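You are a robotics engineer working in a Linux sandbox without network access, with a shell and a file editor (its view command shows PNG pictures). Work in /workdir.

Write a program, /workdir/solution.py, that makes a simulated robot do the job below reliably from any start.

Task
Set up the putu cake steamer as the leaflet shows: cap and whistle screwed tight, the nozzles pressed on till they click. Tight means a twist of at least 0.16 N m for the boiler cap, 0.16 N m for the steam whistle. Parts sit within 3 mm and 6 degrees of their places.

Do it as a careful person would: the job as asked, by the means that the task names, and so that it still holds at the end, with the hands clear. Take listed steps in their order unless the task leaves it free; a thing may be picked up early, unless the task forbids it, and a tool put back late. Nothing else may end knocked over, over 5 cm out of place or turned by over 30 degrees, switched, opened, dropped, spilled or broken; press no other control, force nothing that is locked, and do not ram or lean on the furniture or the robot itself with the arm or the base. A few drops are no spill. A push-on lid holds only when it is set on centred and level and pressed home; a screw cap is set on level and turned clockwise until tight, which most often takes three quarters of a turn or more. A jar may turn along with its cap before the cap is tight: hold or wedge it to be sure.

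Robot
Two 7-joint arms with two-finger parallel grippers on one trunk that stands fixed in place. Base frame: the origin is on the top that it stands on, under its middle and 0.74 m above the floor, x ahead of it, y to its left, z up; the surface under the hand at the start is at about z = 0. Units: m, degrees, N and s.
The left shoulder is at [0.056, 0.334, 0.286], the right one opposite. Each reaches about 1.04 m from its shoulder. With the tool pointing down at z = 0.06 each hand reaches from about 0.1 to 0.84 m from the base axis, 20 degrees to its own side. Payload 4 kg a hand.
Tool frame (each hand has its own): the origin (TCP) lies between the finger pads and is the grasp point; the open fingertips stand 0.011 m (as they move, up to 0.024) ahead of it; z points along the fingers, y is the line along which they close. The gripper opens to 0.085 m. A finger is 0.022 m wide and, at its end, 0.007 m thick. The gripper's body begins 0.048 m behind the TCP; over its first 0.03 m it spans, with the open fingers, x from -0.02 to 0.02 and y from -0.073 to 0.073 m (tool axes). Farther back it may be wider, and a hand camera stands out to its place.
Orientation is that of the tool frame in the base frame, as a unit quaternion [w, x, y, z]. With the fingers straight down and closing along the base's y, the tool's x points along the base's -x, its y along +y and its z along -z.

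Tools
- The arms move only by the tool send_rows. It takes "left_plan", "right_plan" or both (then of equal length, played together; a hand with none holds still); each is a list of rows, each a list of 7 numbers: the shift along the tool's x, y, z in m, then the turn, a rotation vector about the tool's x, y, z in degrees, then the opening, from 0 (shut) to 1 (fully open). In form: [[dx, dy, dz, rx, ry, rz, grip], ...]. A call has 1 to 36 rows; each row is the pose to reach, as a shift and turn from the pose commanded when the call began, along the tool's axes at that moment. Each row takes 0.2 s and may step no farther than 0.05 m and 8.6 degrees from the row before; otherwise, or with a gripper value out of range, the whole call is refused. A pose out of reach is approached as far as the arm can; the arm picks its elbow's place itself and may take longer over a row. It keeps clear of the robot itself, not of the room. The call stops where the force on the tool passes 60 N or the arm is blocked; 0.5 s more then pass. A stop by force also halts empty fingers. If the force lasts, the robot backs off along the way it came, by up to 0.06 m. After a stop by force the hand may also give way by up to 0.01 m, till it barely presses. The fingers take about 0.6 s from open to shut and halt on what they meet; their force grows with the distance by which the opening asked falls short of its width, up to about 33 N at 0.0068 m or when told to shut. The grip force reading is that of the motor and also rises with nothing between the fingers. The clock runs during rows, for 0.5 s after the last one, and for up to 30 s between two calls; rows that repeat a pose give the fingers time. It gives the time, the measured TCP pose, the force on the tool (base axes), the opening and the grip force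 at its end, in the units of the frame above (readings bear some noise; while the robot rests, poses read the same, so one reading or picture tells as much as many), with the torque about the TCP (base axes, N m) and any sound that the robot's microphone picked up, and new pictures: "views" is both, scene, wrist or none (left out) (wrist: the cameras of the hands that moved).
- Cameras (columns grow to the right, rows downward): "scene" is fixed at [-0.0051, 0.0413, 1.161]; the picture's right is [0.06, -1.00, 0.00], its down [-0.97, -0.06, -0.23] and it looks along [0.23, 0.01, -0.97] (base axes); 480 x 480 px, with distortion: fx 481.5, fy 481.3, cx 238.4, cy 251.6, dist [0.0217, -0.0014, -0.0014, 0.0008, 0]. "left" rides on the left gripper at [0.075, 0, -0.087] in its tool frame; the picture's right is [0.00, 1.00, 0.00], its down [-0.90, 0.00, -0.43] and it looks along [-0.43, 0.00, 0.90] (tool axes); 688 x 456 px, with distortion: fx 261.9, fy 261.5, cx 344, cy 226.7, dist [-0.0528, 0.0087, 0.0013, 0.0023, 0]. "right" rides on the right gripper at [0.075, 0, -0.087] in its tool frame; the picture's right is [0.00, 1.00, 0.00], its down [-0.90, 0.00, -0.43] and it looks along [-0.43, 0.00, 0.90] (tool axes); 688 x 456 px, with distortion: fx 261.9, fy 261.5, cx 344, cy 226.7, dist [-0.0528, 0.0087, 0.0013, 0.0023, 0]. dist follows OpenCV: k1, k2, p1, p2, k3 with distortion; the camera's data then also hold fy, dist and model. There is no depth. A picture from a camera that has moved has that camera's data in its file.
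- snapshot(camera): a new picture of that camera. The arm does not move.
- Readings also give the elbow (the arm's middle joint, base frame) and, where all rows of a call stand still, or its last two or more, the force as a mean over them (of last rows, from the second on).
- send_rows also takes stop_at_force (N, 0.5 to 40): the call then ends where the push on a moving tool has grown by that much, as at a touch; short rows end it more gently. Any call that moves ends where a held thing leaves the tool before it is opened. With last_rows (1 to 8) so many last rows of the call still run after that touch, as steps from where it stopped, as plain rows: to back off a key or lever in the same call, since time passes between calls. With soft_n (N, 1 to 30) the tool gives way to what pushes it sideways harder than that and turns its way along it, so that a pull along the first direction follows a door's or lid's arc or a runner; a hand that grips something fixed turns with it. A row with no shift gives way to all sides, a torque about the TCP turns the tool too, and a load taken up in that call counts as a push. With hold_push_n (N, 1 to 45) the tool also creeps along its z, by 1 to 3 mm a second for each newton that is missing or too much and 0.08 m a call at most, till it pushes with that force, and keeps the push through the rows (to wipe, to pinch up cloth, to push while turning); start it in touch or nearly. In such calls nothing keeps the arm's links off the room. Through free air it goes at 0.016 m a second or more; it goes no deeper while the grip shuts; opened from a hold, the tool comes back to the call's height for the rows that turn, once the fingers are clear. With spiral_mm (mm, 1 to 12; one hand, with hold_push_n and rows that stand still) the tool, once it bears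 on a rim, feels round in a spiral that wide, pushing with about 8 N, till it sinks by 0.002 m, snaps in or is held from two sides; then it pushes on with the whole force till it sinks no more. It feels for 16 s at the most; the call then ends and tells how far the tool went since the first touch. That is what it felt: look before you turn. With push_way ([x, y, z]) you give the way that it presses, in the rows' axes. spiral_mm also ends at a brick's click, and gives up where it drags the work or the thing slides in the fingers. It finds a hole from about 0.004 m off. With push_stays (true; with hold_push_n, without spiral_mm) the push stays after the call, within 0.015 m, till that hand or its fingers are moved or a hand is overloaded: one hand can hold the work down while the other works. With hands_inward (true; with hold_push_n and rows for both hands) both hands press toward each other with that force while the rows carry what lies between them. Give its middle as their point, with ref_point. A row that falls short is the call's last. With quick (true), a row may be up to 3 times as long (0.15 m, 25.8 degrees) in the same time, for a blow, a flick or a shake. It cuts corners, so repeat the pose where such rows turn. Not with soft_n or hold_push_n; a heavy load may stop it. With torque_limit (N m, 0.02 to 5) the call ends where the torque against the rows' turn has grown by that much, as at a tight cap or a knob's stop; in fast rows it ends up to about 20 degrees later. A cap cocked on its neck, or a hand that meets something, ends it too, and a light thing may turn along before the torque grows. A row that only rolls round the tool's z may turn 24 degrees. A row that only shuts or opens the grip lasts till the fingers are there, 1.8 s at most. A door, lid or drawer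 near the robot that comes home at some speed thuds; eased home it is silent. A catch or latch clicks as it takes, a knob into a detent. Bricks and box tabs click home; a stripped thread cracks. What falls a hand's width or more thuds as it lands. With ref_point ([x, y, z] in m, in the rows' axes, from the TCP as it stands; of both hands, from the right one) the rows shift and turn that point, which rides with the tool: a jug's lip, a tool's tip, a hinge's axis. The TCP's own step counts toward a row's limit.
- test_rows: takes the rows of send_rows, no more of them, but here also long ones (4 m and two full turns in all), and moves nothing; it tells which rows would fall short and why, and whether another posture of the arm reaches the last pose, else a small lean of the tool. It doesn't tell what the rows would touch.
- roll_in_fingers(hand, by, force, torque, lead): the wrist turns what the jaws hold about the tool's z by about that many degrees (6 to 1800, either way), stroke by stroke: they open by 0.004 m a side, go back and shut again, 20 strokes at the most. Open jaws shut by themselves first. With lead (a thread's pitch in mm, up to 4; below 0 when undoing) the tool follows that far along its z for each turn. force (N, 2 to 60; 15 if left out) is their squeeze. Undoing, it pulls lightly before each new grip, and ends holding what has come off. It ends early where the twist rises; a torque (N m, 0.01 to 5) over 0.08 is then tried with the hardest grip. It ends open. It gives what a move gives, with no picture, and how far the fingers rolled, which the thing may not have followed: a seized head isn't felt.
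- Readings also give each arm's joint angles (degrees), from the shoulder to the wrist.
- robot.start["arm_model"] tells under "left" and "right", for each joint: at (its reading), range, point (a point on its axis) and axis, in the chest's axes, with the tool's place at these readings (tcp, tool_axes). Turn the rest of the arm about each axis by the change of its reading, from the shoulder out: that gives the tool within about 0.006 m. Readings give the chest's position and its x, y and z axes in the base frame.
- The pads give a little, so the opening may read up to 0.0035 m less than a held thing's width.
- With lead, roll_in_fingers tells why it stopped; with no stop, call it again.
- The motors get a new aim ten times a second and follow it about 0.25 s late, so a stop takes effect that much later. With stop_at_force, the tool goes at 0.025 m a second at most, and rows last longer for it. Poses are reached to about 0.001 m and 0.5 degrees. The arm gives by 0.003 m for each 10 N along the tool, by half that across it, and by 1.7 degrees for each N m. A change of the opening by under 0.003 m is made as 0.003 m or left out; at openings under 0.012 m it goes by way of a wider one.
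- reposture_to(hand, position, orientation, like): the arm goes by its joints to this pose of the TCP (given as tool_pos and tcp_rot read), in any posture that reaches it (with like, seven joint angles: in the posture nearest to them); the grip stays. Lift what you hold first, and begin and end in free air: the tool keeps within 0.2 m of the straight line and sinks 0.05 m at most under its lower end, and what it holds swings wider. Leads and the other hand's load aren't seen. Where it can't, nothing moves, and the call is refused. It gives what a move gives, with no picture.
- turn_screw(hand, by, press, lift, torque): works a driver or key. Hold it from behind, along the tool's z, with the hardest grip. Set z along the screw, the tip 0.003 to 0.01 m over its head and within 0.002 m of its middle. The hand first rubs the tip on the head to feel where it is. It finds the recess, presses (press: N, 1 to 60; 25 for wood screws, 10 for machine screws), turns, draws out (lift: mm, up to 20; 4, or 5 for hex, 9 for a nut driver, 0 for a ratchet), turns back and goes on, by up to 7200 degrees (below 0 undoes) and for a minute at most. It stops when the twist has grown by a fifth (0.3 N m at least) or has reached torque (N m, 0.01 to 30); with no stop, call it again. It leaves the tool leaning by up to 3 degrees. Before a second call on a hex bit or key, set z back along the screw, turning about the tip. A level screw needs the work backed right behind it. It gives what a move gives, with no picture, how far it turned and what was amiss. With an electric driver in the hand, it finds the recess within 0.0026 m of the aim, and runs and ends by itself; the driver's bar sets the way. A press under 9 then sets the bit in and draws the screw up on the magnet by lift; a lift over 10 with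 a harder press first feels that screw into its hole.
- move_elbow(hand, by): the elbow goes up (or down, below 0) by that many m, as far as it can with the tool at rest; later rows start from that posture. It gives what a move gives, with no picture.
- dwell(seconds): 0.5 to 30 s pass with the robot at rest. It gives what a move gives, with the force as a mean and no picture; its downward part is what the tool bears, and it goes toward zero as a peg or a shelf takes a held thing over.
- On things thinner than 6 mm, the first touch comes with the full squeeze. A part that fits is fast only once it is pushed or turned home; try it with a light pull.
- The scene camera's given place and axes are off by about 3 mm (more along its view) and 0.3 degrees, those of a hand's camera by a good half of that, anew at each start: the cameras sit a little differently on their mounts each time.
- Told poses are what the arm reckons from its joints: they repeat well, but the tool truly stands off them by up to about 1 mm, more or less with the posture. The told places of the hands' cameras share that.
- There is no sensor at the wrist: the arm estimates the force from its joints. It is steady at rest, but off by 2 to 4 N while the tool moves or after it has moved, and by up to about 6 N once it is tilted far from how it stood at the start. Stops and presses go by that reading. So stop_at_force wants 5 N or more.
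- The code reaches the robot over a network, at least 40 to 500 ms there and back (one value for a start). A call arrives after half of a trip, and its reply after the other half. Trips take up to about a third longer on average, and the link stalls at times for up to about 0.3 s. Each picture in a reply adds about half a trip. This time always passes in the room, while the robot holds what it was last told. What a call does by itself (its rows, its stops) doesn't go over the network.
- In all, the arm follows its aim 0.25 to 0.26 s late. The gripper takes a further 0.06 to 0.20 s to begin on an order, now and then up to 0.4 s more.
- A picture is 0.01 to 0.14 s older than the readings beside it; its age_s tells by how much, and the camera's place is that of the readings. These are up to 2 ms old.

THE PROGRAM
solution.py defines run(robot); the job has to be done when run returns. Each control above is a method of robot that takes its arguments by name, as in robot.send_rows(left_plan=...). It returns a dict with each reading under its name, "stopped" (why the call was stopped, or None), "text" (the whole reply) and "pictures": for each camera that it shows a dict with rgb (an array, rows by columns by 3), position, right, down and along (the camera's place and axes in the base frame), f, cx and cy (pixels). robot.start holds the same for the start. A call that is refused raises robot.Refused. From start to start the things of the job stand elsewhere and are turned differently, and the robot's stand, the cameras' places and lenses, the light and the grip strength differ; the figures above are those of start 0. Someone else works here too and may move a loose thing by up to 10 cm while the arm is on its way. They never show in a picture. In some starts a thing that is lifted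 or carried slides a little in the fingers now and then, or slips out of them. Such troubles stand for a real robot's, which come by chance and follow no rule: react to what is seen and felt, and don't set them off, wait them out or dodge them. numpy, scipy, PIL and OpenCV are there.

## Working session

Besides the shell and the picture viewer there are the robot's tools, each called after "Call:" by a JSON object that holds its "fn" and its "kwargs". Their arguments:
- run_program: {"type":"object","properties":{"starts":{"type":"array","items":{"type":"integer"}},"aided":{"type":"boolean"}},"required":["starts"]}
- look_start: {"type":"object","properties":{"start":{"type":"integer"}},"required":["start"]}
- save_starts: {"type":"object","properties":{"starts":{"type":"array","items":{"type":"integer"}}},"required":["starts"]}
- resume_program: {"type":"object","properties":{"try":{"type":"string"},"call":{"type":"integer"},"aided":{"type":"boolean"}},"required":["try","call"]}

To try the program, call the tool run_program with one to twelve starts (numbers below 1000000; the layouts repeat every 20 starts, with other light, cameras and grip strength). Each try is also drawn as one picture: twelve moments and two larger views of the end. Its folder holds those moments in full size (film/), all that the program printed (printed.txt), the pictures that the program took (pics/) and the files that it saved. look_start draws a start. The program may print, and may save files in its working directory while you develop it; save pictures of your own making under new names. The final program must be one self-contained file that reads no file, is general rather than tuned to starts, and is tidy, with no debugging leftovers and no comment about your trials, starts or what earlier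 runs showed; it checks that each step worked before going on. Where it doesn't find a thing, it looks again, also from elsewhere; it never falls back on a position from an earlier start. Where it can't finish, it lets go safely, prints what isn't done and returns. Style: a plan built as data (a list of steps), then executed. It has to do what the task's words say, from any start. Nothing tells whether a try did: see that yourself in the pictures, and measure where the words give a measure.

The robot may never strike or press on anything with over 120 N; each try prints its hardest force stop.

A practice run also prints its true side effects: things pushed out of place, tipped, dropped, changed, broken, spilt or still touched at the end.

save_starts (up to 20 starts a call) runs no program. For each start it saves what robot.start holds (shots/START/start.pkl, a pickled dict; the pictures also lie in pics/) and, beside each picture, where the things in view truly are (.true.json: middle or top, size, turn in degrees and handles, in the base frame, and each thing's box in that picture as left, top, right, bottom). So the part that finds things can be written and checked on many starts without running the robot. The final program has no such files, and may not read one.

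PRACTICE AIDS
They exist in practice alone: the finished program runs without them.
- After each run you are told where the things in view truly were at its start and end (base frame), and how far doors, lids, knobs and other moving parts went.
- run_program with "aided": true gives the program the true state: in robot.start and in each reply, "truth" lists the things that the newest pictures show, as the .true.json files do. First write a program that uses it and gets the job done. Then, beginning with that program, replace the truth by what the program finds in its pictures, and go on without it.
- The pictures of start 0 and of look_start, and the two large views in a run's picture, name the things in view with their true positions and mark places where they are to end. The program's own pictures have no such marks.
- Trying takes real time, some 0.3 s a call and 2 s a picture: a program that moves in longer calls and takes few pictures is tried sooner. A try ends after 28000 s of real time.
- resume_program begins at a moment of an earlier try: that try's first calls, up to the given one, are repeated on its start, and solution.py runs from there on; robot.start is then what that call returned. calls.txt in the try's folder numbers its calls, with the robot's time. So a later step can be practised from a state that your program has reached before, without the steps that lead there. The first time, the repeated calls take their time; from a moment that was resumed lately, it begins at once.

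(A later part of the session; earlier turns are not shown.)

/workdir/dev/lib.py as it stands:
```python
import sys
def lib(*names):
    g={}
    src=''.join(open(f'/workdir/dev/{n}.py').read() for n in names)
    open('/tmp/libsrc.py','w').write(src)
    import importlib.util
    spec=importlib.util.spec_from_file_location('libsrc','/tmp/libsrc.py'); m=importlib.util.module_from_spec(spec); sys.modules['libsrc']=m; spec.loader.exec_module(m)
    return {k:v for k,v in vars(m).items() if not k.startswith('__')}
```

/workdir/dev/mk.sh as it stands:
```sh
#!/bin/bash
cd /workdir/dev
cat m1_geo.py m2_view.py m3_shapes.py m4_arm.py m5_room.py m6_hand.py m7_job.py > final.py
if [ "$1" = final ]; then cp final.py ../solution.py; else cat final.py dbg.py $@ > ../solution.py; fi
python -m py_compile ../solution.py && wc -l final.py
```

```bash
cd /workdir/dev && cat m7*.py
```

```text
# ---------------------------------------------------------------- the plan

@dataclass
class Step:
    """One part to fit. Heights are those of its base: when it is set on, and when it is fast."""
    kind: Kind
    socket: str
    fastening: str
    seat: float
    home: float

    def __str__(self):
        return f"{self.kind.name} on the {self.socket}"


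STUBS = ["stub 1", "stub 2", "stub 3", "stub 4"]
PLAN = [
    Step(CAP, "neck", "thread", 0.128, 0.123),
    Step(WHISTLE, "stud", "thread", 0.124, 0.119),
    *[Step(NOZZLE, stub, "click", 0.115, 0.115) for stub in STUBS],
    *[Step(DISC, stub, "loose", 0.137, 0.137) for stub in STUBS],
    *[Step(GREEN_TUBE, stub, "loose", 0.137, 0.137) for stub in STUBS[0::2]],
    *[Step(YELLOW_TUBE, stub, "loose", 0.137, 0.137) for stub in STUBS[1::2]],
]
# Where the cameras go to look over the table, and to look further for what is still missing.
LOOKOUTS = [(0.37, 0.28, 0.38), (0.24, 0.27, 0.35), (0.33, -0.02, 0.38), (0.37, -0.28, 0.37), (0.21, -0.28, 0.34)]
FURTHER_LOOKOUTS = [(0.3, 0.4, 0.36), (0.16, 0.12, 0.36), (0.16, -0.12, 0.36), (0.25, -0.48, 0.34),
                    (0.5, -0.1, 0.38), (0.52, -0.42, 0.36)]
SHELF = (0.0, 0.03, BOILER_TOP)     # free spot on the boiler where a part is put down for a new grip
TWIST, STROKE, PITCH_MM, MOST_STROKES = 0.35, 120, 1.7, 24
CLICK_FORCE, PIN_SQUEEZE, LIFT = 35, 0.008, 0.095
TRIES = 8


# ---------------------------------------------------------------- choosing how to take and to put

YAWS = np.arange(0, 360, 15)
LEANS = (0, 12, 24, 35, 45, 55, -14, -28)
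LYING_LEANS = np.arange(-40, 65, 8)
COMFORTABLE, REGRIP_COST = 7.0, 6.0


@dataclass
class Way:
    """A hand's way from a posture in free air to a pose at the work."""
    hand: Hand
    posture: np.ndarray
    position: np.ndarray
    frame: np.ndarray
    cost: float
    thing: Thing = None
    to_shelf: bool = False


def cheapest(ways):
    return min((way for way in ways if way), key=lambda way: way.cost, default=None)


def best_way(hand, options, poses, extra=0.0, **details):
    if len(options.which) == 0:
        return None
    costs = options.costs + extra + travel_cost(options.postures, hand.posture)
    for posture in hand.barred:
        costs += 5 * (np.abs(options.postures - posture).max(1) < 0.5)
    i = costs.argmin()
    if np.isinf(costs[i]):
        return None
    return Way(hand, options.postures[i], poses[0][options.which[i]], poses[1][options.which[i]], costs[i], **details)


def grip_width(thing):
    return 2 * thing.kind.solid.radius_at(thing.grip[0])


def grip_poses(thing, floor, leans):
    """Tool poses that hold the thing with the fingers closing square to its axis, and the lean of each."""
    (height, depth), width = thing.grip, grip_width(thing)
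    yaws = YAWS if thing.stands else np.degrees(np.arctan2(thing.axis[1], thing.axis[0])) + np.array([0, 180])
    yaws, leans, rolls = (a.ravel() for a in np.meshgrid(yaws, leans, [0] if thing.stands else [0, -16, 16]))
    frames, tip = axis_turns(thing.axis, np.radians(rolls)) @ tool_frame(yaws, leans), fingertip(width)
    on_pad = np.c_[-0.006 * np.clip(leans / 15, -1, 1), 0 * leans, np.full(len(leans), tip - depth)]
    positions = thing.origin + thing.axis * height - np.einsum("nij,nj->ni", frames, on_pad)
    lowest = positions[:, 2] + tip * frames[:, 2, 2] - np.abs(frames[:, 2, :2]) @ [0.011, (width + GRIP_PLAY) / 2 + 0.007]
    return positions + np.outer(np.maximum(floor + 0.0015 - lowest, 0), UP), frames, leans


def held_pose(thing, position, frame):
    """The thing in the tool frame, once the fingers have centred it."""
    held = thing.seen_from(position, frame)
    axis = unit(held.axis * [1, 0, 1])
    return Thing(thing.kind, (held.origin + (held.axis - axis) * thing.grip[0]) * [1, 0, 1], axis)


def put_poses(held, spot, tilt, yaws):
    """Tool poses at which the held part rests on the spot with this tilt, and the lean of each."""
    poses = []
    for signed_tilt in {tilt, -tilt}:
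        lean = (np.degrees(np.arctan2(held.axis[0], -held.axis[2])) + signed_tilt + 180) % 360 - 180
        frame = tool_frame(0, lean)
        frame = turn_between(frame @ held.axis, turn([0, 1, 0], signed_tilt) @ UP) @ frame
        poses += [(turn(UP, yaw) @ frame, lean) for yaw in yaws]
    frames, leans = (np.array(a) for a in zip(*poses))
    return resting(held.kind, spot, tilt).middle - frames @ held.middle, frames, leans


def put_options(hand, held, width, step, shelf_tilt=None):
    """How the hand can put a held part on its socket or, with a tilt given, down on the shelf."""
    room, direct = hand.room, shelf_tilt is None
    spot = room.on_boiler(*SOCKETS[step.socket][1], step.seat) if direct else room.on_boiler(*SHELF)
    positions, frames, leans = put_poses(held, spot, shelf_tilt or 0, yaw_of(hand.frame) + YAWS)
    aside = np.cross(frames[:, :, 1], UP) * np.clip(0.04 + 0.0008 * leans, 0.01, 0.075)[:, None]
    above = UP * max(0.05, room.top() - spot[2] + 0.014)
    path = [(positions + offset, frames) for offset in (0, above / 2, above, above + aside)]
    options = hand.options(path, width + GRIP_PLAY, [step.socket] if direct else [])
    options.costs += (leans[options.which] / 45) ** 2 + (0 if direct else REGRIP_COST + shelf_tilt / 25)
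    return options, (positions, frames)


def way_to_put(hand, step):
    def way(tilt):
        return best_way(hand, *put_options(hand, hand.held, hand.gap, step, tilt), to_shelf=tilt is not None)

    direct = way(None)
    if direct and direct.cost < COMFORTABLE:
        return direct
    return cheapest([direct] + [way(tilt) for tilt in step.kind.rests if tilt <= 100])


def ways_to_take(hand, thing, step, shelf_tilts, failures):
    """The best grip for each lean, reckoned together with putting the part where it has to go."""
    width = grip_width(thing)
    positions, frames, leans = grip_poses(thing, thing.lowest, LEANS if thing.stands else LYING_LEANS)
    takes = hand.options([(positions + UP * rise, frames) for rise in (0, LIFT / 2, LIFT)], width + GRIP_PLAY, [thing])
    takes.costs += 5 * np.abs(frames[takes.which, 2, 1])
    for position, frame in failures:
        alike = np.linalg.norm(positions - position, axis=1) < 0.02
        takes.costs += 4 * (alike & (np.abs(frames[:, :, 1] @ frame[:, 1]) > 0.9))[takes.which]
    groups = np.array([np.round(np.arctan2(*(thing.axis @ frame)[[0, 2]]), 1) for frame in frames])
    groups = (leans if thing.stands else groups + 10 * leans)[takes.which]
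    for group, tilt in product(np.unique(groups), shelf_tilts):
        chosen = groups == group
        first = takes.which[chosen][0]
        puts, _ = put_options(hand, held_pose(thing, positions[first], frames[first]), width, step, tilt)
        if len(puts.which):
            onward = (puts.costs + travel_cost(takes.postures[chosen][:, None], puts.postures)).min(1)
            options = Options(takes.which[chosen], takes.postures[chosen], takes.costs[chosen])
            yield best_way(hand, options, (positions, frames), onward + (leans[first] / 45) ** 2, thing=thing)


def way_to_take(hands, things, step, failures):
    best = None
    for shelf_tilts in ([None], [tilt for tilt in step.kind.rests if tilt <= 100]):
        for thing in things:
            best = cheapest([best] + [way for hand in hands
                                      for way in ways_to_take(hand, thing, step, shelf_tilts, failures)])
            if best and best.cost < COMFORTABLE:
                return best
    return best


def way_to_turn(hands, thing, socket):
    """An upright grip on a part that sits on its thread, with room for a whole stroke."""
    positions, frames, _ = grip_poses(thing, 0, [0])
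    path = [(positions, frames @ turn(UP, roll)) for roll in np.linspace(STROKE, 0, 7)]
    path.append((positions + UP * LIFT, frames))
    return cheapest(best_way(hand, hand.options(path, grip_width(thing) + GRIP_PLAY, [socket]),
                             (positions, frames), thing=thing) for hand in hands)


def ways_to_pin(hand, thing, tray):
    """For each direction from a part, the best way to press the shut fingers on its tray close to it."""
    for heading in range(0, 360, 30):
        spots = thing.middle * [1, 1, 0] + np.outer(np.arange(0.04, 0.14, 0.012), turn(UP, heading)[:, 0])
        spots = spots[(np.abs((spots - tray[0]) @ tray[1])[:, :2] < TRAY_HALF - 0.015).all(1)] + UP * TRAY_FLOOR
        frames = tool_frame(*(a.ravel() for a in np.meshgrid(YAWS, (0, 15, -15, 30, -30, 42, -42))))
        frames = frames[frames[:, :, 2] @ turn(UP, heading)[:, 0] < 0.01]
        spots, frames = np.repeat(spots, len(frames), 0), np.tile(frames, (len(spots), 1, 1))
        if len(spots):
            positions = spots - frames[:, :, 2] * fingertip(0) + np.outer(0.011 * np.abs(frames[:, 2, 0]), UP)
            options = hand.options([(positions + UP * rise, frames) for rise in (0, LIFT / 2, LIFT)], 0)
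            near, wrist = (np.linalg.norm((points - thing.middle)[options.which, :2], axis=1)
                           for points in (spots, spots - frames[:, :, 2] * 0.15))
            yield best_way(hand, options, (positions, frames), 60 * near - 30 * wrist)


def way_to_pin(hands, thing, step, tray):
    """A way to hold a tray down that leaves the other hand room to take a part off it."""
    plans = []
    for pin in filter(None, (way for hand in hands for way in ways_to_pin(hand, thing, tray))):
        pressing = pin.hand.arm.follow(pin.posture[None], pin.position[None], pin.frame[None], 8)[0][0]
        pin.hand.post = pin.hand.bulk(pressing, 0) + [0, 0, 0, 0.008]
        take = way_to_take([pin.hand.other], [thing], step, [])
        pin.hand.post = None
        if take:
            plans.append(replace(pin, cost=pin.cost + take.cost / 2))
    return cheapest(plans)


def way_to_look(hands, eye, yaws):
    frames = tool_frame(*(a.ravel() for a in np.meshgrid(yaws, (8, 16, 25))))
    poses = np.asarray(eye) - frames @ CAMERA_IN_TOOL, frames
    return cheapest(best_way(hand, hand.options([poses], FULL_GAP), poses, 3.0 * (eye[1] * hand.arm.shoulder[1] < 0))
                    for hand in hands)


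# ---------------------------------------------------------------- doing the job

class Job:
    def __init__(self, robot):
        self.robot, self.room = robot, Room()
        self.hands = [Hand(name, robot, self.room) for name in HANDS]
        self.hands[0].other, self.hands[1].other = self.hands[::-1]
        self.failed_grips, self.lost = [], []
        self.target, self.socket_offset = None, NOWHERE

    @property
    def holder(self):
        return next((hand for hand in self.hands if hand.held), None)

    # ------------------------------------------------------------ looking

    def look_from(self, eye, yaws=(-35, -20, 0, 20, 35, 160, 180, 200)):
        """A hand and its view from this place, or None if no camera gets there."""
        way = way_to_look([hand for hand in self.hands if not hand.held and hand.post is None], eye, yaws)
        if way is None:
            return None
        try:
            way.hand.set_gap(FULL_GAP)
            way.hand.travel(way.posture)
        except StepFailed:
            return None
        return way.hand, way.hand.look()

    def survey(self):
        """Looks over the table, calibrates the cameras and finds what stands on it."""
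        start = self.robot.start
        shots = [(hand, View(start["pictures"][hand.name], hand.gap, hand.mount)) for hand in self.hands
                 if hand.name in start["pictures"]]
        shots += filter(None, map(self.look_from, LOOKOUTS))
        for hand in self.hands:
            own = [view for shooter, view in shots if shooter is hand and view.gap > FULL_GAP - 0.002]
            hand.mount = find_mount(own) if own else hand.mount
        views, room = [view for _, view in shots], self.room
        room.leaflet = find_leaflet(views) or room.leaflet
        for name, normal, stretch in (("left", LEVEL[1], (0.05, 0.42)), ("back", LEVEL[0], (-0.4, 0.0))):
            room.walls[name] = find_wall(views, normal, stretch) or room.walls[name]
        self.seek_boiler(views)
        room.trays = find_trays(views, room)
        for kind in sorted(dict.fromkeys(step.kind for step in PLAN), key=lambda kind: -kind.solid.height):
            count = sum(step.kind is kind for step in PLAN)
            room.loose += find_parts(views, room, kind, kind.rests[:1])[:count]

    def seek_boiler(self, views):
        eyes = [(0.3, y, 0.4) for y in (0.0, 0.15, -0.15)] + FURTHER_LOOKOUTS
        while not (pose := find_boiler(views, self.room)):
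            if not eyes:
                raise StepFailed("the boiler was not found")
            shot = self.look_from(eyes.pop(0))
            views = views[-2:] + ([shot[1]] if shot else [])
        self.room.boiler = pose

    def follow_boiler(self, views, hidden=None):
        """Brings the boiler's pose up to date; tells whether the views show it at all."""
        pose, fit = fit_boiler(views, self.room, *self.room.boiler, hidden)
        if fit.support < BOILER_SUPPORT or fit.count < 40:
            pose = find_boiler(views, self.room)
        if pose:
            self.room.boiler = pose
        return pose is not None

    def views_of(self, point, hand=None):
        """Views of a point: first the given hand's from where it is, then new ones from above."""
        if hand:
            yield hand.look()
        for offset in ((0.03, 0, 0), (-0.05, 0.06, 0.03), (-0.03, -0.08, 0.05)):
            if shot := self.look_from(point * [1, 1, 0] + UP * 0.36 + offset, YAWS):
                yield shot[1]

    def lose(self, thing):
        """Notes that a part is no longer where it was."""
        if thing in self.room.loose:
            self.room.loose.remove(thing)
        self.lost.append(thing)

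    def review(self, view, target):
        """Brings the loose parts up to date with a view, for someone may have moved them."""
        room = self.room
        for thing in sorted(room.loose, key=lambda thing: thing is not target):
            hidden = room.hider([thing])
            if not shows(view, thing, hidden):
                continue
            seen, likeness = examine([view], thing, hidden, expected=True)
            if likeness > LIKENESS:
                if thing is target:
                    thing.origin, thing.axis = self.settled(view, seen, hidden)
                continue
            room.loose.remove(thing)
            moved = find_parts([view], room, thing.kind, thing.kind.rests[:1])[:1]
            room.loose += moved or [thing]
            if thing is target and not moved:
                self.lose(thing)

    def settled(self, view, thing, hidden):
        """The thing's origin and axis, fitted again as resting flat on its floor if it seems to."""
        floor, tilt = self.room.floor(thing.middle), min(thing.kind.rests, key=lambda rest: abs(rest - thing.tilt))
        flat = resting(thing.kind, [*thing.middle[:2], floor], tilt, np.degrees(np.arctan2(*thing.axis[1::-1])))
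        if abs(thing.lowest - floor) < 0.004 and abs(thing.tilt - tilt) < 4 and not self.room.catching_tray(thing):
            thing, _ = fit_thing([view], flat, (0.002, 0.002, 0.00003, 0.05, 0.05, 3), hidden)
        return thing.origin, thing.axis

    def find(self, kind, views):
        """Takes views until one shows a part of this kind that wasn't known; tells whether one did."""
        for view in views:
            if found := find_parts([view], self.room, kind, kind.rests, (0.002, BOILER_TOP)):
                self.room.loose.append(found[0])
                return True
        return False

    def seek(self, kind):
        """The loose parts of a kind, after a search near the lost ones and, if need be, everywhere."""
        while self.lost:
            thing = self.lost.pop()
            self.find(thing.kind, self.views_of(thing.middle))
        if not any(thing.kind is kind for thing in self.room.loose):
            shots = (self.look_from(eye, YAWS) for eye in LOOKOUTS + FURTHER_LOOKOUTS)
            if not self.find(kind, (shot[1] for shot in shots if shot)):
                raise Hopeless(f"no {kind.name} was found")
        return [thing for thing in self.room.loose if thing.kind is kind]

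    def expected(self, step, height):
        return Thing(step.kind, self.room.on_boiler(*SOCKETS[step.socket][1], height), UP)

    def check(self, hand, step, height):
        """Makes sure by pictures that the part stands on its socket; if not, it counts as lost."""
        for view in self.views_of(self.expected(step, height).middle, hand):
            self.follow_boiler([view])
            thing, hidden = self.expected(step, height), self.room.hider([step.socket])
            seen, likeness = examine([view], thing, hidden, (0.002, 0.002, 0.001, 3, 3, 1), 0, expected=True)
            miss = seen.middle - thing.middle
            if likeness > LIKENESS and np.hypot(*miss[:2]) < 0.003 and abs(miss[2]) < 0.004 and seen.tilt < 6:
                return seen
        self.room.stacks[step.socket].pop()
        if likeness > LIKENESS:
            self.room.loose.append(seen)
        else:
            self.lose(thing)
        raise StepFailed(f"the {step} is not in its place")

    def measure_held(self, hand, view):
        """Fits the held part anew, as it may have slid in the fingers."""
        def placed(held):
            return held.carried(view.tcp, view.tool)

        shifts, guesses = grid(0.001, 0.012, 0, 0.012), []
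        for pitch in range(-20, 21, 4):
            held = hand.held.nudged(np.array([0, 0, 0, 0, pitch, 0]))
            shift, score = best_shift([view], lambda _: [placed(held).body], shifts @ view.tool.T)
            guesses.append((score, held.nudged(np.r_[shift @ view.tool, 0, 0, 0])))
        fits = []
        for held, handicap in ((hand.held, 0.0), (max(guesses, key=lambda guess: guess[0])[1], 0.06)):
            fit = fit_edges([view], lambda values, _: [placed(held.nudged(values)).body],
                            [0.001, 0.0003, 0.001, 0.5, 1.5, 0.5])
            fits.append((fit.support - handicap, held.nudged(fit.values)))
        support, held = max(fits, key=lambda fit: fit[0])
        if support > 0.2:
            hand.held = held

    def aim(self, hand, step):
        """Measures the held part and the socket that it is to go on."""
        views = [hand.look()]
        self.measure_held(hand, views[0])
        held = hand.held

        def hidden(view, points):
            return hidden_by([held.carried(view.tcp, view.tool).body], view, points)

        def socket_shown():
            shape, origin, frame = self.room.fittings(step.socket)[-1]
            whole = len(shape.edges((views[-1].eye - origin) @ frame)[0])
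            return len(visible_edges(views[-1], shape, origin, frame, hidden)[0]) > 0.7 * whole

        if not socket_shown():
            inward = np.sign((self.room.boiler[0] - hand.position) @ hand.frame[:, 1])
            hand.move(hand.position + hand.frame[:, 1] * inward * 0.04 + UP * 0.01)
            views.append(hand.look())
        if not self.follow_boiler(views, hidden):
            hand.rise(0.1)
            self.seek_boiler([hand.look()])
            raise StepFailed("the boiler was not where it had been")
        shape, origin, frame = self.room.fittings(step.socket)[-1]
        fit = fit_edges(views, lambda values, _: [(shape, origin + np.r_[values, 0], frame)], [0.0006] * 2,
                        hidden=hidden, reaches=(2, 1.5, 1.5))
        self.socket_offset = np.r_[fit.values, 0] * (fit.support > 0.3)

    # ------------------------------------------------------------ handling

    def approach(self, choose, observe, what):
        """Brings a hand to the start of the best way, looking and choosing anew until the choice stands."""
        looked = None
        for _ in range(5):
            way = choose()
            if way is None:
                raise StepFailed(f"no hand can {what}")
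            stands = looked and looked.hand is way.hand and np.linalg.norm(way.position - looked.position) < 0.02
            if way.thing:
                way.hand.set_gap(grip_width(way.thing) + GRIP_PLAY)
            way.hand.other.rest()
            if not stands or np.abs(way.posture - way.hand.posture).max() > 4 * SAME_POSTURE:
                way.hand.travel(way.posture)
            if stands:
                return way
            observe(way)
            looked = way
        raise StepFailed(f"things kept moving while trying to {what}")

    @contextmanager
    def tray_held(self, pin):
        """One hand holds a tray down meanwhile."""
        hand = pin.hand
        hand.other.rest()
        hand.set_gap(0)
        hand.travel(pin.posture)
        try:
            hand.move(pin.position - UP * 0.004, pin.frame, 0.005, stop_at_force=8)
            hand.rise(-PIN_SQUEEZE, step=0.002)
            hand.post = hand.bulk() + [0, 0, 0, 0.008]
            yield
        finally:
            hand.post = None
            hand.move(pin.position + UP * LIFT, pin.frame)

    def reach_down(self, way):
        """Lowers the open fingers round a part, by feel."""
        hand = way.hand
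        hand.line_up(way.position + UP * LIFT, way.frame)
        for _ in range(2):
            hand.move(way.position, way.frame, 0.005, stop_at_force=8)
            if np.linalg.norm(hand.position - way.position) < 0.0035:
                return
        self.failed_grips.append((way.position, way.frame))
        hand.move(way.position + UP * LIFT)
        if way.thing in self.room.loose:
            self.lose(way.thing)
        raise StepFailed(f"something is in the way of the {way.thing.kind.name}")

    def take(self, step):
        """Takes a part for the step. One that is caught on a tray's rim comes last, with the tray held."""
        things = self.seek(step.kind)
        if all(map(self.room.catching_tray, things)):
            if pin := way_to_pin(self.hands, things[0], step, self.room.catching_tray(things[0])):
                with self.tray_held(pin):
                    return self.take_with([pin.hand.other], step)
        return self.take_with(self.hands, step)

    def take_with(self, hands, step):
        socket = self.expected(step, 0).origin

        def choose():
            things = self.seek(step.kind)
            things = [thing for thing in things if not self.room.catching_tray(thing)] or things[:1]
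            things.sort(key=lambda thing: (thing is not self.target, np.linalg.norm(thing.middle - socket)))
            return way_to_take(hands, things, step, self.failed_grips)

        def observe(way):
            self.target = way.thing
            self.review(way.hand.look(), way.thing)

        self.target = None
        way = self.approach(choose, observe, f"take the {step.kind.name}")
        self.reach_down(way)
        self.grip_and_lift(way)

    def grip_and_lift(self, way):
        hand, thing = way.hand, way.thing
        hand.set_gap(0)
        if abs(hand.gap - grip_width(thing)) > 0.004:
            self.failed_grips.append((way.position, way.frame))
            self.lose(thing)
            hand.set_gap(max(hand.gap, grip_width(thing)) + GRIP_PLAY)
            hand.rise(LIFT)
            raise StepFailed(f"the fingers missed the {thing.kind.name}")
        self.room.loose.remove(thing)
        hand.held = held_pose(thing, hand.position, hand.frame)
        hand.rise(0.02, step=0.004)
        hand.rise(LIFT - 0.02)

    def put(self, hand, step):
        """Puts the held part on its socket or, if this grip doesn't allow that, down for a new grip."""
        way = self.approach(lambda: way_to_put(hand, step), lambda _: self.aim(hand, step), f"put the {step}")
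        position = way.position + (0 if way.to_shelf else self.socket_offset)
        drop = 0.006 + (0 if way.to_shelf else self.room.top(step.socket) - step.seat)
        clear = UP * (hand.position[2] - position[2])
        hand.line_up(position + clear, way.frame)
        hand.line_up(position + UP * drop, way.frame)
        if way.to_shelf:
            hand.move(position - UP * 0.004, step=0.002, stop_at_force=6)
            self.room.loose.append(hand.held.carried(hand.position, hand.frame))
        elif not (self.press_on if step.fastening == "click" else self.set_on)(hand, step, position):
            hand.move(position + clear)
            raise StepFailed(f"the {step} did not go home")
        hand.let_go()
        hand.rise(LIFT)
        if not way.to_shelf:
            self.room.stacks[step.socket].append((step.kind, step.seat))
            self.check(hand, step, step.seat)

    def set_on(self, hand, step, position):
        """Lowers the part over its socket; where it lands on the rim, it feels for the way in."""
        slack = min(0.004, (self.room.top(step.socket) - step.seat) / 2)
        hand.move(position - UP * 0.003, step=0.002, stop_at_force=6)
        if hand.position[2] > position[2] + slack:
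            hand.push_down(8, spiral_mm=4)
        return abs(hand.position[2] - position[2]) < slack + 0.001

    def press_on(self, hand, step, position):
        hand.heard = ""
        hand.push_down(CLICK_FORCE, spiral_mm=4)
        return "snap" in hand.heard or "click" in hand.heard

    def tighten(self, step):
        """Takes the part upright and turns it, stroke by stroke, until it bears the twist."""
        def choose():
            return way_to_turn(self.hands, self.target, step.socket)

        def observe(way):
            seen = self.check(way.hand, step, step.seat)
            self.target = Thing(step.kind, np.r_[seen.origin[:2], step.seat], UP)

        self.target = self.expected(step, step.seat)
        way = self.approach(choose, observe, f"turn the {step}")
        hand = way.hand
        self.reach_down(way)
        for _ in range(MOST_STROKES):
            reply = hand.call("roll_in_fingers", hand=hand.name, by=STROKE, force=30, torque=TWIST, lead=PITCH_MM)
            hand.opening = min(hand.gap / FULL_GAP, 1.0)
            tight = "twist" in (reply["stopped"] or "")
            if reply["stopped"]:
                break
            hand.move(np.r_[way.position[:2], max(hand.position[2], way.position[2] + step.home - step.seat)], way.frame)
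        hand.rise(LIFT)
        if not tight:
            raise StepFailed(f"the {step} did not get tight")
        self.room.stacks[step.socket][-1] = (step.kind, step.home)
        self.check(hand, step, step.home)

    def is_on(self, step):
        return any(kind is step.kind for kind, _ in self.room.stacks[step.socket])

    def fit(self, step):
        """Carries out one step of the plan, and mends what goes wrong on the way."""
        for hand in self.hands:
            hand.barred.clear()
        for _ in range(TRIES):
            try:
                while not self.is_on(step):
                    if self.holder is None:
                        self.take(step)
                    self.put(self.holder, step)
                if step.fastening == "thread":
                    self.tighten(step)
                return
            except Dropped as drop:
                print(f"{drop}; looking for it")
                self.lose(drop.thing)
                drop.hand.withdraw(grip_width(drop.thing) + GRIP_PLAY)
            except Hopeless:
                raise
            except StepFailed as trouble:
                print(f"{trouble}; trying again")
        raise Hopeless(f"the {step} failed {TRIES} times")


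def run(robot):
    job, left = Job(robot), list(PLAN)
    try:
        job.survey()
        while left:
            job.fit(left[0])
            left.pop(0)
    except StepFailed as trouble:
        print(f"Giving up: {trouble}.")
    for hand in job.hands:
        with suppress(StepFailed):
            hand.rest()
    print("Not done: " + "; ".join(map(str, left)) if left else "The steamer is set up.")
```

```bash
cd /workdir/dev && cat dbg.py ex8.py rv.py fake.py vh.py
```

```text
# ======== debugging wrapper
import pickle as _pk, time as _tm, traceback as _tb
_run = run
_log = open('log.txt', 'w', buffering=1)
_st = {'t': 0.0, 'n': 0, 'calls': 0, 'truth': None}
def L(*a):
    print(f"{_st['t']:6.1f} #{_st['calls']}", *[np.round(x, 4).tolist() if isinstance(x, (np.ndarray, np.floating, float)) else x for x in a], file=_log)
_print = print
class _Spy:
    def __init__(s, r): s.r = r; s.start = r.start; s.Refused = r.Refused
    def __getattr__(s, name):
        f = getattr(s.r, name)
        def g(**kw):
            try: rep = f(**kw)
            except s.r.Refused as e:
                L('REFUSED', name, str(e)[:200]); raise
            _st['t'] = rep.get('time', _st['t']); _st['calls'] += 1
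            if rep.get('truth'): _st['truth'] = rep['truth']
            if name != 'snapshot':
                h = kw.get('hand') or ('left' if 'left_plan' in kw else 'right')
                o = {k: v for k, v in kw.items() if k in ('stop_at_force', 'hold_push_n', 'spiral_mm', 'by')}
                ex = {k: v for k, v in rep.items() if not k.startswith(('left', 'right', 'chest', 'truth', 'text', 'pict', 'time', 'arm_')) and v}
                L('   ', name[:4], h[0], o or '', rep[h + '_tool_pos'], 'F', rep[h + '_wrist_force'], 'g', rep[h + '_finger_gap'], 'q', [round(v) for v in rep[h + '_joint angles']], str(ex).replace('stopped in row ', '').replace('; the commanded pose is now the measured one', '').replace('the force on the tool changed by as much as was asked', 'touch')[:300] if ex else '')
            else:
                _st['n'] += 1; _st['pic'] = rep['pictures'][kw['camera']]
            return rep
        return g
def _wrap(owner, name, show):
    f = getattr(owner, name) if isinstance(owner, type) else owner[name]
    def g(*a, **k):
        t0 = _tm.process_time()
        try: r = f(*a, **k)
        except StepFailed as e:
            L('FAIL', name, e); raise
        show(r, a, _tm.process_time() - t0)
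        return r
    setattr(owner, name, g) if isinstance(owner, type) else owner.__setitem__(name, g)
def _th(t): return f"{t.kind.name} o={np.round(t.origin * 1000, 1).tolist()} a={np.round(t.axis, 3).tolist()}"
def _true(name, near):
    T = [t for t in _st['truth'] or [] if name.split()[0 if 'tube' in name else -1] in t['name'] and (name != 'boiler' or 'cap' not in t['name'])]
    if not T: return ''
    t = min(T, key=lambda t: np.linalg.norm(np.array(t['centre'])[:2] - near[:2]))
    return f"TRUE err={np.round((near - t['centre']) * 1000, 1).tolist()} tilt={t['tilt']} yaw={t['yaw']}"
def _way(r, a, dt):
    if r is None: L('no way', round(dt, 1)); return
    L('way', r.hand.name, 'cost', round(float(r.cost), 1), 'yaw', round(yaw_of(r.frame)), 'lean', round(float(np.degrees(np.arctan2(r.frame[2, 0], -r.frame[2, 2])))), r.position, 'shelf' if r.to_shelf else '', _th(r.thing) if r.thing else '', _true(r.thing.kind.name, r.thing.middle) if r.thing else '', f'cpu {dt:.1f}')
for _n in ('way_to_take', 'way_to_put', 'way_to_turn', 'way_to_pin'): _wrap(globals(), _n, _way)
def _look(r, a, dt):
    h = a[0]; rm = h.room
    ser = lambda t: (t.kind.name, t.origin, t.axis)
    _pk.dump({'pic': _st['pic'], 'gap': h.gap, 'mount': h.mount, 'hand': h.name, 'truth': _st['truth'], 'held': h.held and ser(h.held), 'boiler': rm.boiler, 'trays': rm.trays,
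              'loose': [ser(t) for t in rm.loose], 'stacks': {s: [(k.name, z) for k, z in v] for s, v in rm.stacks.items()}, 'leaflet': rm.leaflet[1:], 'walls': {k: w[0].middle[0] - 0.5 for k, w in rm.walls.items()}}, open(f"v{_st['n']:03d}.pkl", 'wb'))
    L('look', _st['n'], h.name)
_wrap(Hand, 'look', _look)
_wrap(Job, 'survey', lambda r, a, dt: L('survey', f'cpu {dt:.1f}', len(a[0].room.loose), 'things', [np.round(h.mount * [1000, 1000, 1000, 1, 1, 1], 2).tolist() for h in a[0].hands]))
_wrap(Job, 'measure_held', lambda r, a, dt: L('held', _th(a[1].held), _true(a[1].held.kind.name, a[1].held.carried(a[2].tcp, a[2].tool).middle), f'cpu {dt:.1f}'))
_wrap(Job, 'take', lambda r, a, dt: L('took', _th(a[0].holder.held)))
_wrap(Job, 'aim', lambda r, a, dt: L('aim offset', a[0].socket_offset * 1000))
_wrap(Job, 'check', lambda r, a, dt: L('check ok', (r.middle - a[0].expected(a[2], a[3]).middle) * 1000, round(r.tilt, 1), _true(r.kind.name, r.middle)))
_wrap(Job, 'fit', lambda r, a, dt: L('DONE', a[1]))
for _n in ('put', 'tighten', 'seek', 'find'): _wrap(Job, _n, lambda r, a, dt: None)
_wrap(globals(), 'fit_boiler', lambda r, a, dt: len(a[0]) < 3 and L('boiler', r[0][0] * 1000, round(yaw_of(r[0][1]), 2), 'sup', round(r[1].support, 2), r[1].count, _true('boiler', r[0][0] + UP * 0.068)))
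_ex = examine
def examine(*a, **k):
    r = _ex(*a, **k)
    if k.get('expected'): L('  examine', a[1].kind.name, np.round(r[0].middle[:2], 3), round(float(r[1]), 2), _true(r[0].kind.name, r[0].middle))
    return r
_mh = Job.measure_held
def _mh2(s, hand, view):
    t = hand.held.carried(view.tcp, view.tool); L('dead', t.kind.name, 'tilt', round(t.tilt), _true(t.kind.name, t.middle)); return _mh(s, hand, view)
Job.measure_held = _mh2
def run(robot):
    try: _run(_Spy(robot))
    except Exception:
        L(_tb.format_exc()); _print('CRASH', _tb.format_exc()[-300:])

def _exp(robot):
    job = Job(robot); room = job.room; job.survey()
    caught = [t for t in room.loose if room.catching_tray(t)]
    _print('caught', [_th(t) for t in caught])
    for t in caught[:1]:
        step = [s for s in PLAN if s.kind is t.kind][0]
        job.seek = lambda kind: [t]
        job.take(step)
        job.holder.other.rest()
        L([(t['name'], t['centre'], t['tilt']) for t in robot.snapshot(camera=job.holder.name)['truth'] if 'tray' in t['name']])
def run(robot):
    try: _exp(_Spy(robot))
    except Exception: L(_tb.format_exc()); _print('CRASH', _tb.format_exc()[-300:])
"""Rebuild the state of a run at a saved view."""
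from lib import lib
globals().update(lib('final'))
import pickle,numpy as np,cv2,glob,time
from tools import *
np.set_printoptions(precision=3,suppress=True,linewidth=200)
KN={k.name:k for k in (CAP,WHISTLE,NOZZLE,DISC,GREEN_TUBE,YELLOW_TUBE)}
def rd(run): return glob.glob(f'/workdir/runs/{run:03d}_start*')[0] if isinstance(run,int) else glob.glob(f'/workdir/runs/{run}*')[0]
def lv(run,n): return pickle.load(open(f'{rd(run)}/v{n:03d}.pkl','rb'))
def th(t): return Thing(KN[t[0]],t[1],t[2])
def room_of(d,room=None):
    room=room or Room(); room.boiler=d['boiler']; room.trays=d['trays']; room.loose=[th(t) for t in d['loose']]
    room.stacks={s:[(KN[k],z) for k,z in v] for s,v in d['stacks'].items()}; room.leaflet=(LEAFLET_BOARD,*d['leaflet'])
    room.walls={'left':wall_body(LEVEL[1],d['walls']['left']),'back':wall_body(LEVEL[0],d['walls']['back'])}
    return room
def view_of(d,mount=None): return View(d['pic'],d['gap'],d['mount'] if mount is None else mount)
class R:
    def __init__(s,k): s.start=start(k%20)
def job_of(d,k=0):
    job=Job(R(k)); room_of(d,job.room)
    for h in job.hands: set_q(h,np.degrees(REST_POSTURE))
    return job
def set_q(h,q):
    h.posture=np.radians(q); h.position,h.frame=(a[0] for a in h.arm.forward(h.posture[None])[:2])
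def draw(v,bodies,centre,half=45,scale=5,hidden=None):
    c=v.project(np.array(centre)); M=np.array([[scale,0,(half-c[0])*scale],[0,scale,(half-c[1])*scale]])
    im=cv2.warpAffine(v.rgb,M,(2*half*scale,)*2,flags=cv2.INTER_CUBIC); im=np.clip(im,0,255).astype(np.uint8)
    for sh,o,f in bodies:
        p,t=visible_edges(v,sh,o,f,hidden)
        if len(p):
            for q in v.project(o+p@f.T): cv2.circle(im,tuple(np.round((q-c+half)*scale).astype(int).tolist()),1,(255,0,255),-1)
    return im
from lib import lib
globals().update(lib('final'))
from data import *
import time
np.set_printoptions(precision=3,suppress=True,linewidth=200)
KINDS={'green':GREEN_TUBE,'yellow':YELLOW_TUBE,'cap':CAP,'nozzle':NOZZLE,'disc':DISC,'whistle':WHISTLE}
class R:
    def __init__(s,k): s.start=start(k)
def world(k):
    job=Job(R(k)); room=job.room; T=truth(k)+truth(k+20); U=[]
    for t in T:
        if not any(u['name']==t['name'] and np.linalg.norm(np.subtract(u['centre'],t['centre']))<0.015 for u in U): U.append(t)
    for t in U:
        c=np.array(t['centre'])
        if t['name']=='steamer boiler': room.boiler=(c*[1,1,0],turn(UP,t['yaw']))
        elif 'leaf' in t['name']: room.leaflet=(LEAFLET_BOARD,c*[1,1,0]-[0.095,0,0],turn(UP,t['yaw']+90)@LEAFLET_SLOPE)
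        elif 'tray' in t['name']: room.trays.append((c*[1,1,0],turn(UP,t['yaw']+90)))
        else:
            kind=[v for n,v in KINDS.items() if n in t['name']][0]
            room.loose.append(resting(kind,[*c[:2],t['foot_top_z'][0] if kind is not WHISTLE else c[2]-0.0117],kind.rests[0],t['yaw']))
    ymax=max(t.middle[1] for t in room.loose)
    room.walls['left']=wall_body(LEVEL[1],WALL.get(k,max(0.49,ymax+0.07)))
    for h in job.hands: h.posture=REST_POSTURE.copy(); h.position,h.frame=(a[0] for a in h.arm.forward(h.posture[None])[:2])
    return job
WALL={1:.643,4:.593,5:.693,7:.643,8:.543,10:.693,12:.691,16:.495,17:.545,18:.593}
lean=lambda f: round(float(np.degrees(np.arctan2(f[2,0],-f[2,2]))))
def simulate(k):
    job=world(k); room=job.room; out=[]; t0=time.time()
    for step in PLAN:
        for n in range(3):
            things=[t for t in room.loose if t.kind is step.kind]
            if not things: out.append(f'{step.kind.name[-4:]}:absent'); break
            things.sort(key=lambda t:np.linalg.norm(t.middle-job.expected(step,0).origin))
            w=way_to_take(job.hands,things,step,[])
            if w is None: out.append(f'{step.kind.name[-4:]}:NONE{[np.round(t.middle[:2],2).tolist() for t in things]}'); room.loose.remove(things[0]); break
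            h=w.hand; h.other.posture=REST_POSTURE.copy(); h.gap=grip_width(w.thing)+GRIP_PLAY
            r1=h.route(w.posture); h.posture=w.posture; h.frame=w.frame; room.loose.remove(w.thing); h.held=held_pose(w.thing,w.position,w.frame); h.gap=grip_width(w.thing)
            p=way_to_put(h,step); r2=h.route(p.posture); h.posture=p.posture; h.frame=p.frame; held=h.held; h.held=None
            out.append(f"{step.kind.name[-4:]}:{h.name[0]}{w.cost:.0f}/{lean(w.frame)}"+(f">{lean(p.frame)}" if lean(p.frame)!=lean(w.frame) else '')+('S' if p.to_shelf else '')+('' if r1 else '!R1')+('' if r2 else '!R2'))
            h.posture=h.arm.follow(p.posture[None],p.position[None]+UP*LIFT,p.frame[None],8)[0][0]
            if not p.to_shelf: break
            room.loose.append(held.carried(p.position,p.frame))
        room.stacks[step.socket].append((step.kind,step.seat))
        if step.fastening=='thread':
            w=way_to_turn(job.hands,job.expected(step,step.seat),step.socket)
            out.append('turn:NONE' if w is None else f'turn:{w.hand.name[0]}{w.cost:.0f}')
            if w: w.hand.posture=w.posture; w.hand.frame=w.frame
    print(k,f'{time.time()-t0:.0f}s',' '.join(out),flush=True)
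if __name__=='__main__':
    import sys
    for k in sys.argv[1:]: simulate(int(k))
"""Show in-hand fits: vh.py run n [run n ...]"""
from rv import *
import sys
ims=[]
A=sys.argv[1:]
for run,n in zip(A[::2],A[1::2]):
    d=lv(run,int(n)); v=view_of(d); job=job_of(d); h=job.hands[HANDS.index(d['hand'])]; h.held=th(d['held']); before=h.held
    job.measure_held(h,v); c=lambda t:t.carried(v.tcp,v.tool)
    T=[t for t in d['truth'] or [] if before.kind.name.split()[-1] in t['name']]
    if T: t=min(T,key=lambda t:np.linalg.norm(t['centre']-c(before).middle)); print(run,n,'before err',(c(before).middle-t['centre'])@v.tool*1000,'after',(c(h.held).middle-t['centre'])@v.tool*1000,'tilt',t['tilt'],round(c(before).tilt),round(c(h.held).tilt))
    ims+=[draw(v,[c(x).body],c(before).middle,100,2) for x in (before,h.held)]
mosaic(ims,4,'/tmp/a.png')
```

```bash
cd /workdir/dev && ./mk.sh ex8.py
```

```text
1749 final.py
```

Call:
{"fn": "run_program", "kwargs": {"starts": [1], "aided": true}}

```text
start 1: the program ran to its end; ended at 81 s after 24 calls; force stops 0; side effects: none; picture: runs/019_start1/film.png
truly, at the start (base frame, m): steamer boiler middle [0.3, 0.043, 0.068], turned 15.0 degrees; sieve disc middle [0.24, -0.171, 0.01], turned 180.0 degrees; green bamboo tube middle [0.307, -0.392, 0.042], turned -20.0 degrees; sieve disc middle [0.267, -0.261, 0.01], turned -94.0 degrees; yellow bamboo tube middle [0.421, -0.346, 0.042], turned 98.0 degrees; sieve disc middle [0.125, -0.265, 0.006], turned -148.0 degrees; green bamboo tube middle [0.449, -0.169, 0.043], turned 90.0 degrees; sieve disc middle [0.252, -0.323, 0.01], turned 175.0 degrees; yellow bamboo tube middle [0.345, -0.232, 0.042], turned -142.0 degrees; boiler cap middle [0.4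, 0.252, 0.012], turned -36.0 degrees; steam whistle middle [0.341, 0.398, 0.016], turned -80.0 degrees; steam nozzle middle [0.24, 0.44, 0.022], turned 180.0 degrees; steam nozzle middle [0.317, 0.297, 0.022], turned 166.0 degrees; steam nozzle middle [0.24, 0.306, 0.022], turned 180.0 degrees; steam nozzle middle [0.25, 0.241, 0.022], turned 174.0 degrees; black tray middle [0.315, -0.27, 0.007], turned -90.0 degrees
truly, at the end (base frame, m): steamer boiler middle [0.3, 0.043, 0.068], turned 15.0 degrees; sieve disc middle [0.23, -0.208, 0.01], turned -169.0 degrees; green bamboo tube middle [0.33, -0.403, 0.042], turned -10.0 degrees; sieve disc middle [0.279, -0.294, 0.01], turned -81.0 degrees; yellow bamboo tube middle [0.44, -0.375, 0.042], turned 116.0 degrees; sieve disc middle [0.125, -0.265, 0.006], turned -148.0 degrees; green bamboo tube middle [0.434, -0.159, 0.043], turned 102.0 degrees; sieve disc middle [0.267, -0.345, 0.01], turned -175.0 degrees; yellow bamboo tube middle [0.345, -0.243, 0.042], turned -127.0 degrees; boiler cap middle [0.4, 0.252, 0.012], turned -36.0 degrees; steam whistle middle [0.341, 0.398, 0.016], turned -80.0 degrees; steam nozzle middle [0.24, 0.44, 0.022], turned 180.0 degrees; steam nozzle middle [0.317, 0.297, 0.022], turned 166.0 degrees; steam nozzle middle [0.24, 0.306, 0.022], turned 180.0 degrees; steam nozzle middle [0.25, 0.241, 0.022], turned 174.0 degrees; black tray middle [0.325, -0.287, 0.007], turned -78.0 degrees
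caught ['green tube o=[447.8, -168.9, 4.5] a=[0.002, -0.001, 1.0]']
CRASH  File "solution.py", line 963, in call
    return self.read(getattr(self.robot, control)(**arguments))
           ~~~~~~~~~^^^^^^^^^^^^^^^^^^^^^^^^^^^^^^^^^^^^^^^^^^^
  File "solution.py", line 958, in read
    raise Dropped(self, thing)
<run_path>.Dropped: the green tube slipped out of the fingers
```

```bash
cd /workdir/runs/019_start1 && cat log.txt | cut -c1-330 | tail -40; ls . film pics
```

```text
  75.8 #21     send l  [0.4479, -0.1704, 0.069] F [0.0, -1.5, -0.9] g 0.0414 q [39, 54, 0, 72, -35, 54, -77] 
  77.8 #22     send l  [0.4456, -0.1681, 0.0705] F [2.1, -5.2, -21.2] g 0.0414 q [39, 54, 1, 73, -35, 55, -78] 
  79.4 #23     send l  [0.4527, -0.1739, 0.1813] F [-0.5, 0.1, -4.1] g 0.0 q [40, 46, 2, 68, -33, 64, -83] {'stopped': '4 (left hand): the held thing left the tool', '4 (left hand)': 'the held thing left the tool'}
  81.0 #24     send r  [0.4161, -0.2356, 0.1252] F [-1.0, -2.1, 0.8] g 0.0 q [-22, 29, -16, 120, -34, 41, 126] 
  81.0 #24 FAIL take the green tube slipped out of the fingers
  81.0 #24 Traceback (most recent call last):
  File "solution.py", line 1839, in run
    try: _exp(_Spy(robot))
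         ~~~~^^^^^^^^^^^^^
  File "solution.py", line 1835, in _exp
    job.take(step)
    ~~~~~~~~^^^^^^
  File "solution.py", line 1783, in g
    try: r = f(*a, **k)
             ~^^^^^^^^^
  File "solution.py", line 1616, in take
    return self.take_with([pin.hand.other], step)
           ~~~~~~~~~~~~~~^^^^^^^^^^^^^^^^^^^^^^^^
  File "solution.py", line 1635, in take_with
    self.grip_and_lift(way)
    ~~~~~~~~~~~~~~~~~~^^^^^
  File "solution.py", line 1649, in grip_and_lift
    hand.rise(LIFT - 0.02)
    ~~~~~~~~~^^^^^^^^^^^^^
  File "solution.py", line 989, in rise
    return self.move(self.commanded[0] + UP * by, **options)
           ~~~~~~~~~^^^^^^^^^^^^^^^^^^^^^^^^^^^^^^^^^^^^^^^^
  File "solution.py", line 980, in move
    stopped = self.play(np.outer(np.r_[np.arange(1, count + 1) / count, 1], row), **options)["stopped"]
              ~~~~~~~~~^^^^^^^^^^^^^^^^^^^^^^^^^^^^^^^^^^^^^^^^^^^^^^^^^^^^^^^^^^^^^^^^^^^^^
  File "solution.py", line 972, in play
    return self.call("send_rows", **{self.name + "_plan": plan}, views="none", **options)
           ~~~~~~~~~^^^^^^^^^^^^^^^^^^^^^^^^^^^^^^^^^^^^^^^^^^^^^^^^^^^^^^^^^^^^^^^^^^^^^
  File "solution.py", line 963, in call
    return self.read(getattr(self.robot, control)(**arguments))
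           ~~~~~~~~~^^^^^^^^^^^^^^^^^^^^^^^^^^^^^^^^^^^^^^^^^^^
  File "solution.py", line 958, in read
    raise Dropped(self, thing)
<run_path>.Dropped: the green tube slipped out of the fingers

.:
calls.txt
film
film.png
log.txt
pics
printed.txt
solution.py
v001.pkl
v002.pkl
v003.pkl
v004.pkl
v005.pkl
v006.pkl

film:
00_0s.png
01_7s.png
02_7s.png
03_44s.png
04_52s.png
05_52s.png
06_68s.png
07_68s.png
08_74s.png
09_79s.png
10_79s.png
11_81s.png

pics:
000_left.json
000_left.png
000_right.json
000_right.png
000_scene.json
000_scene.png
002_left.json
002_left.png
004_left.json
004_left.png
007_right.json
007_right.png
009_right.json
009_right.png
011_right.json
011_right.png
022_left.json
022_left.png
```

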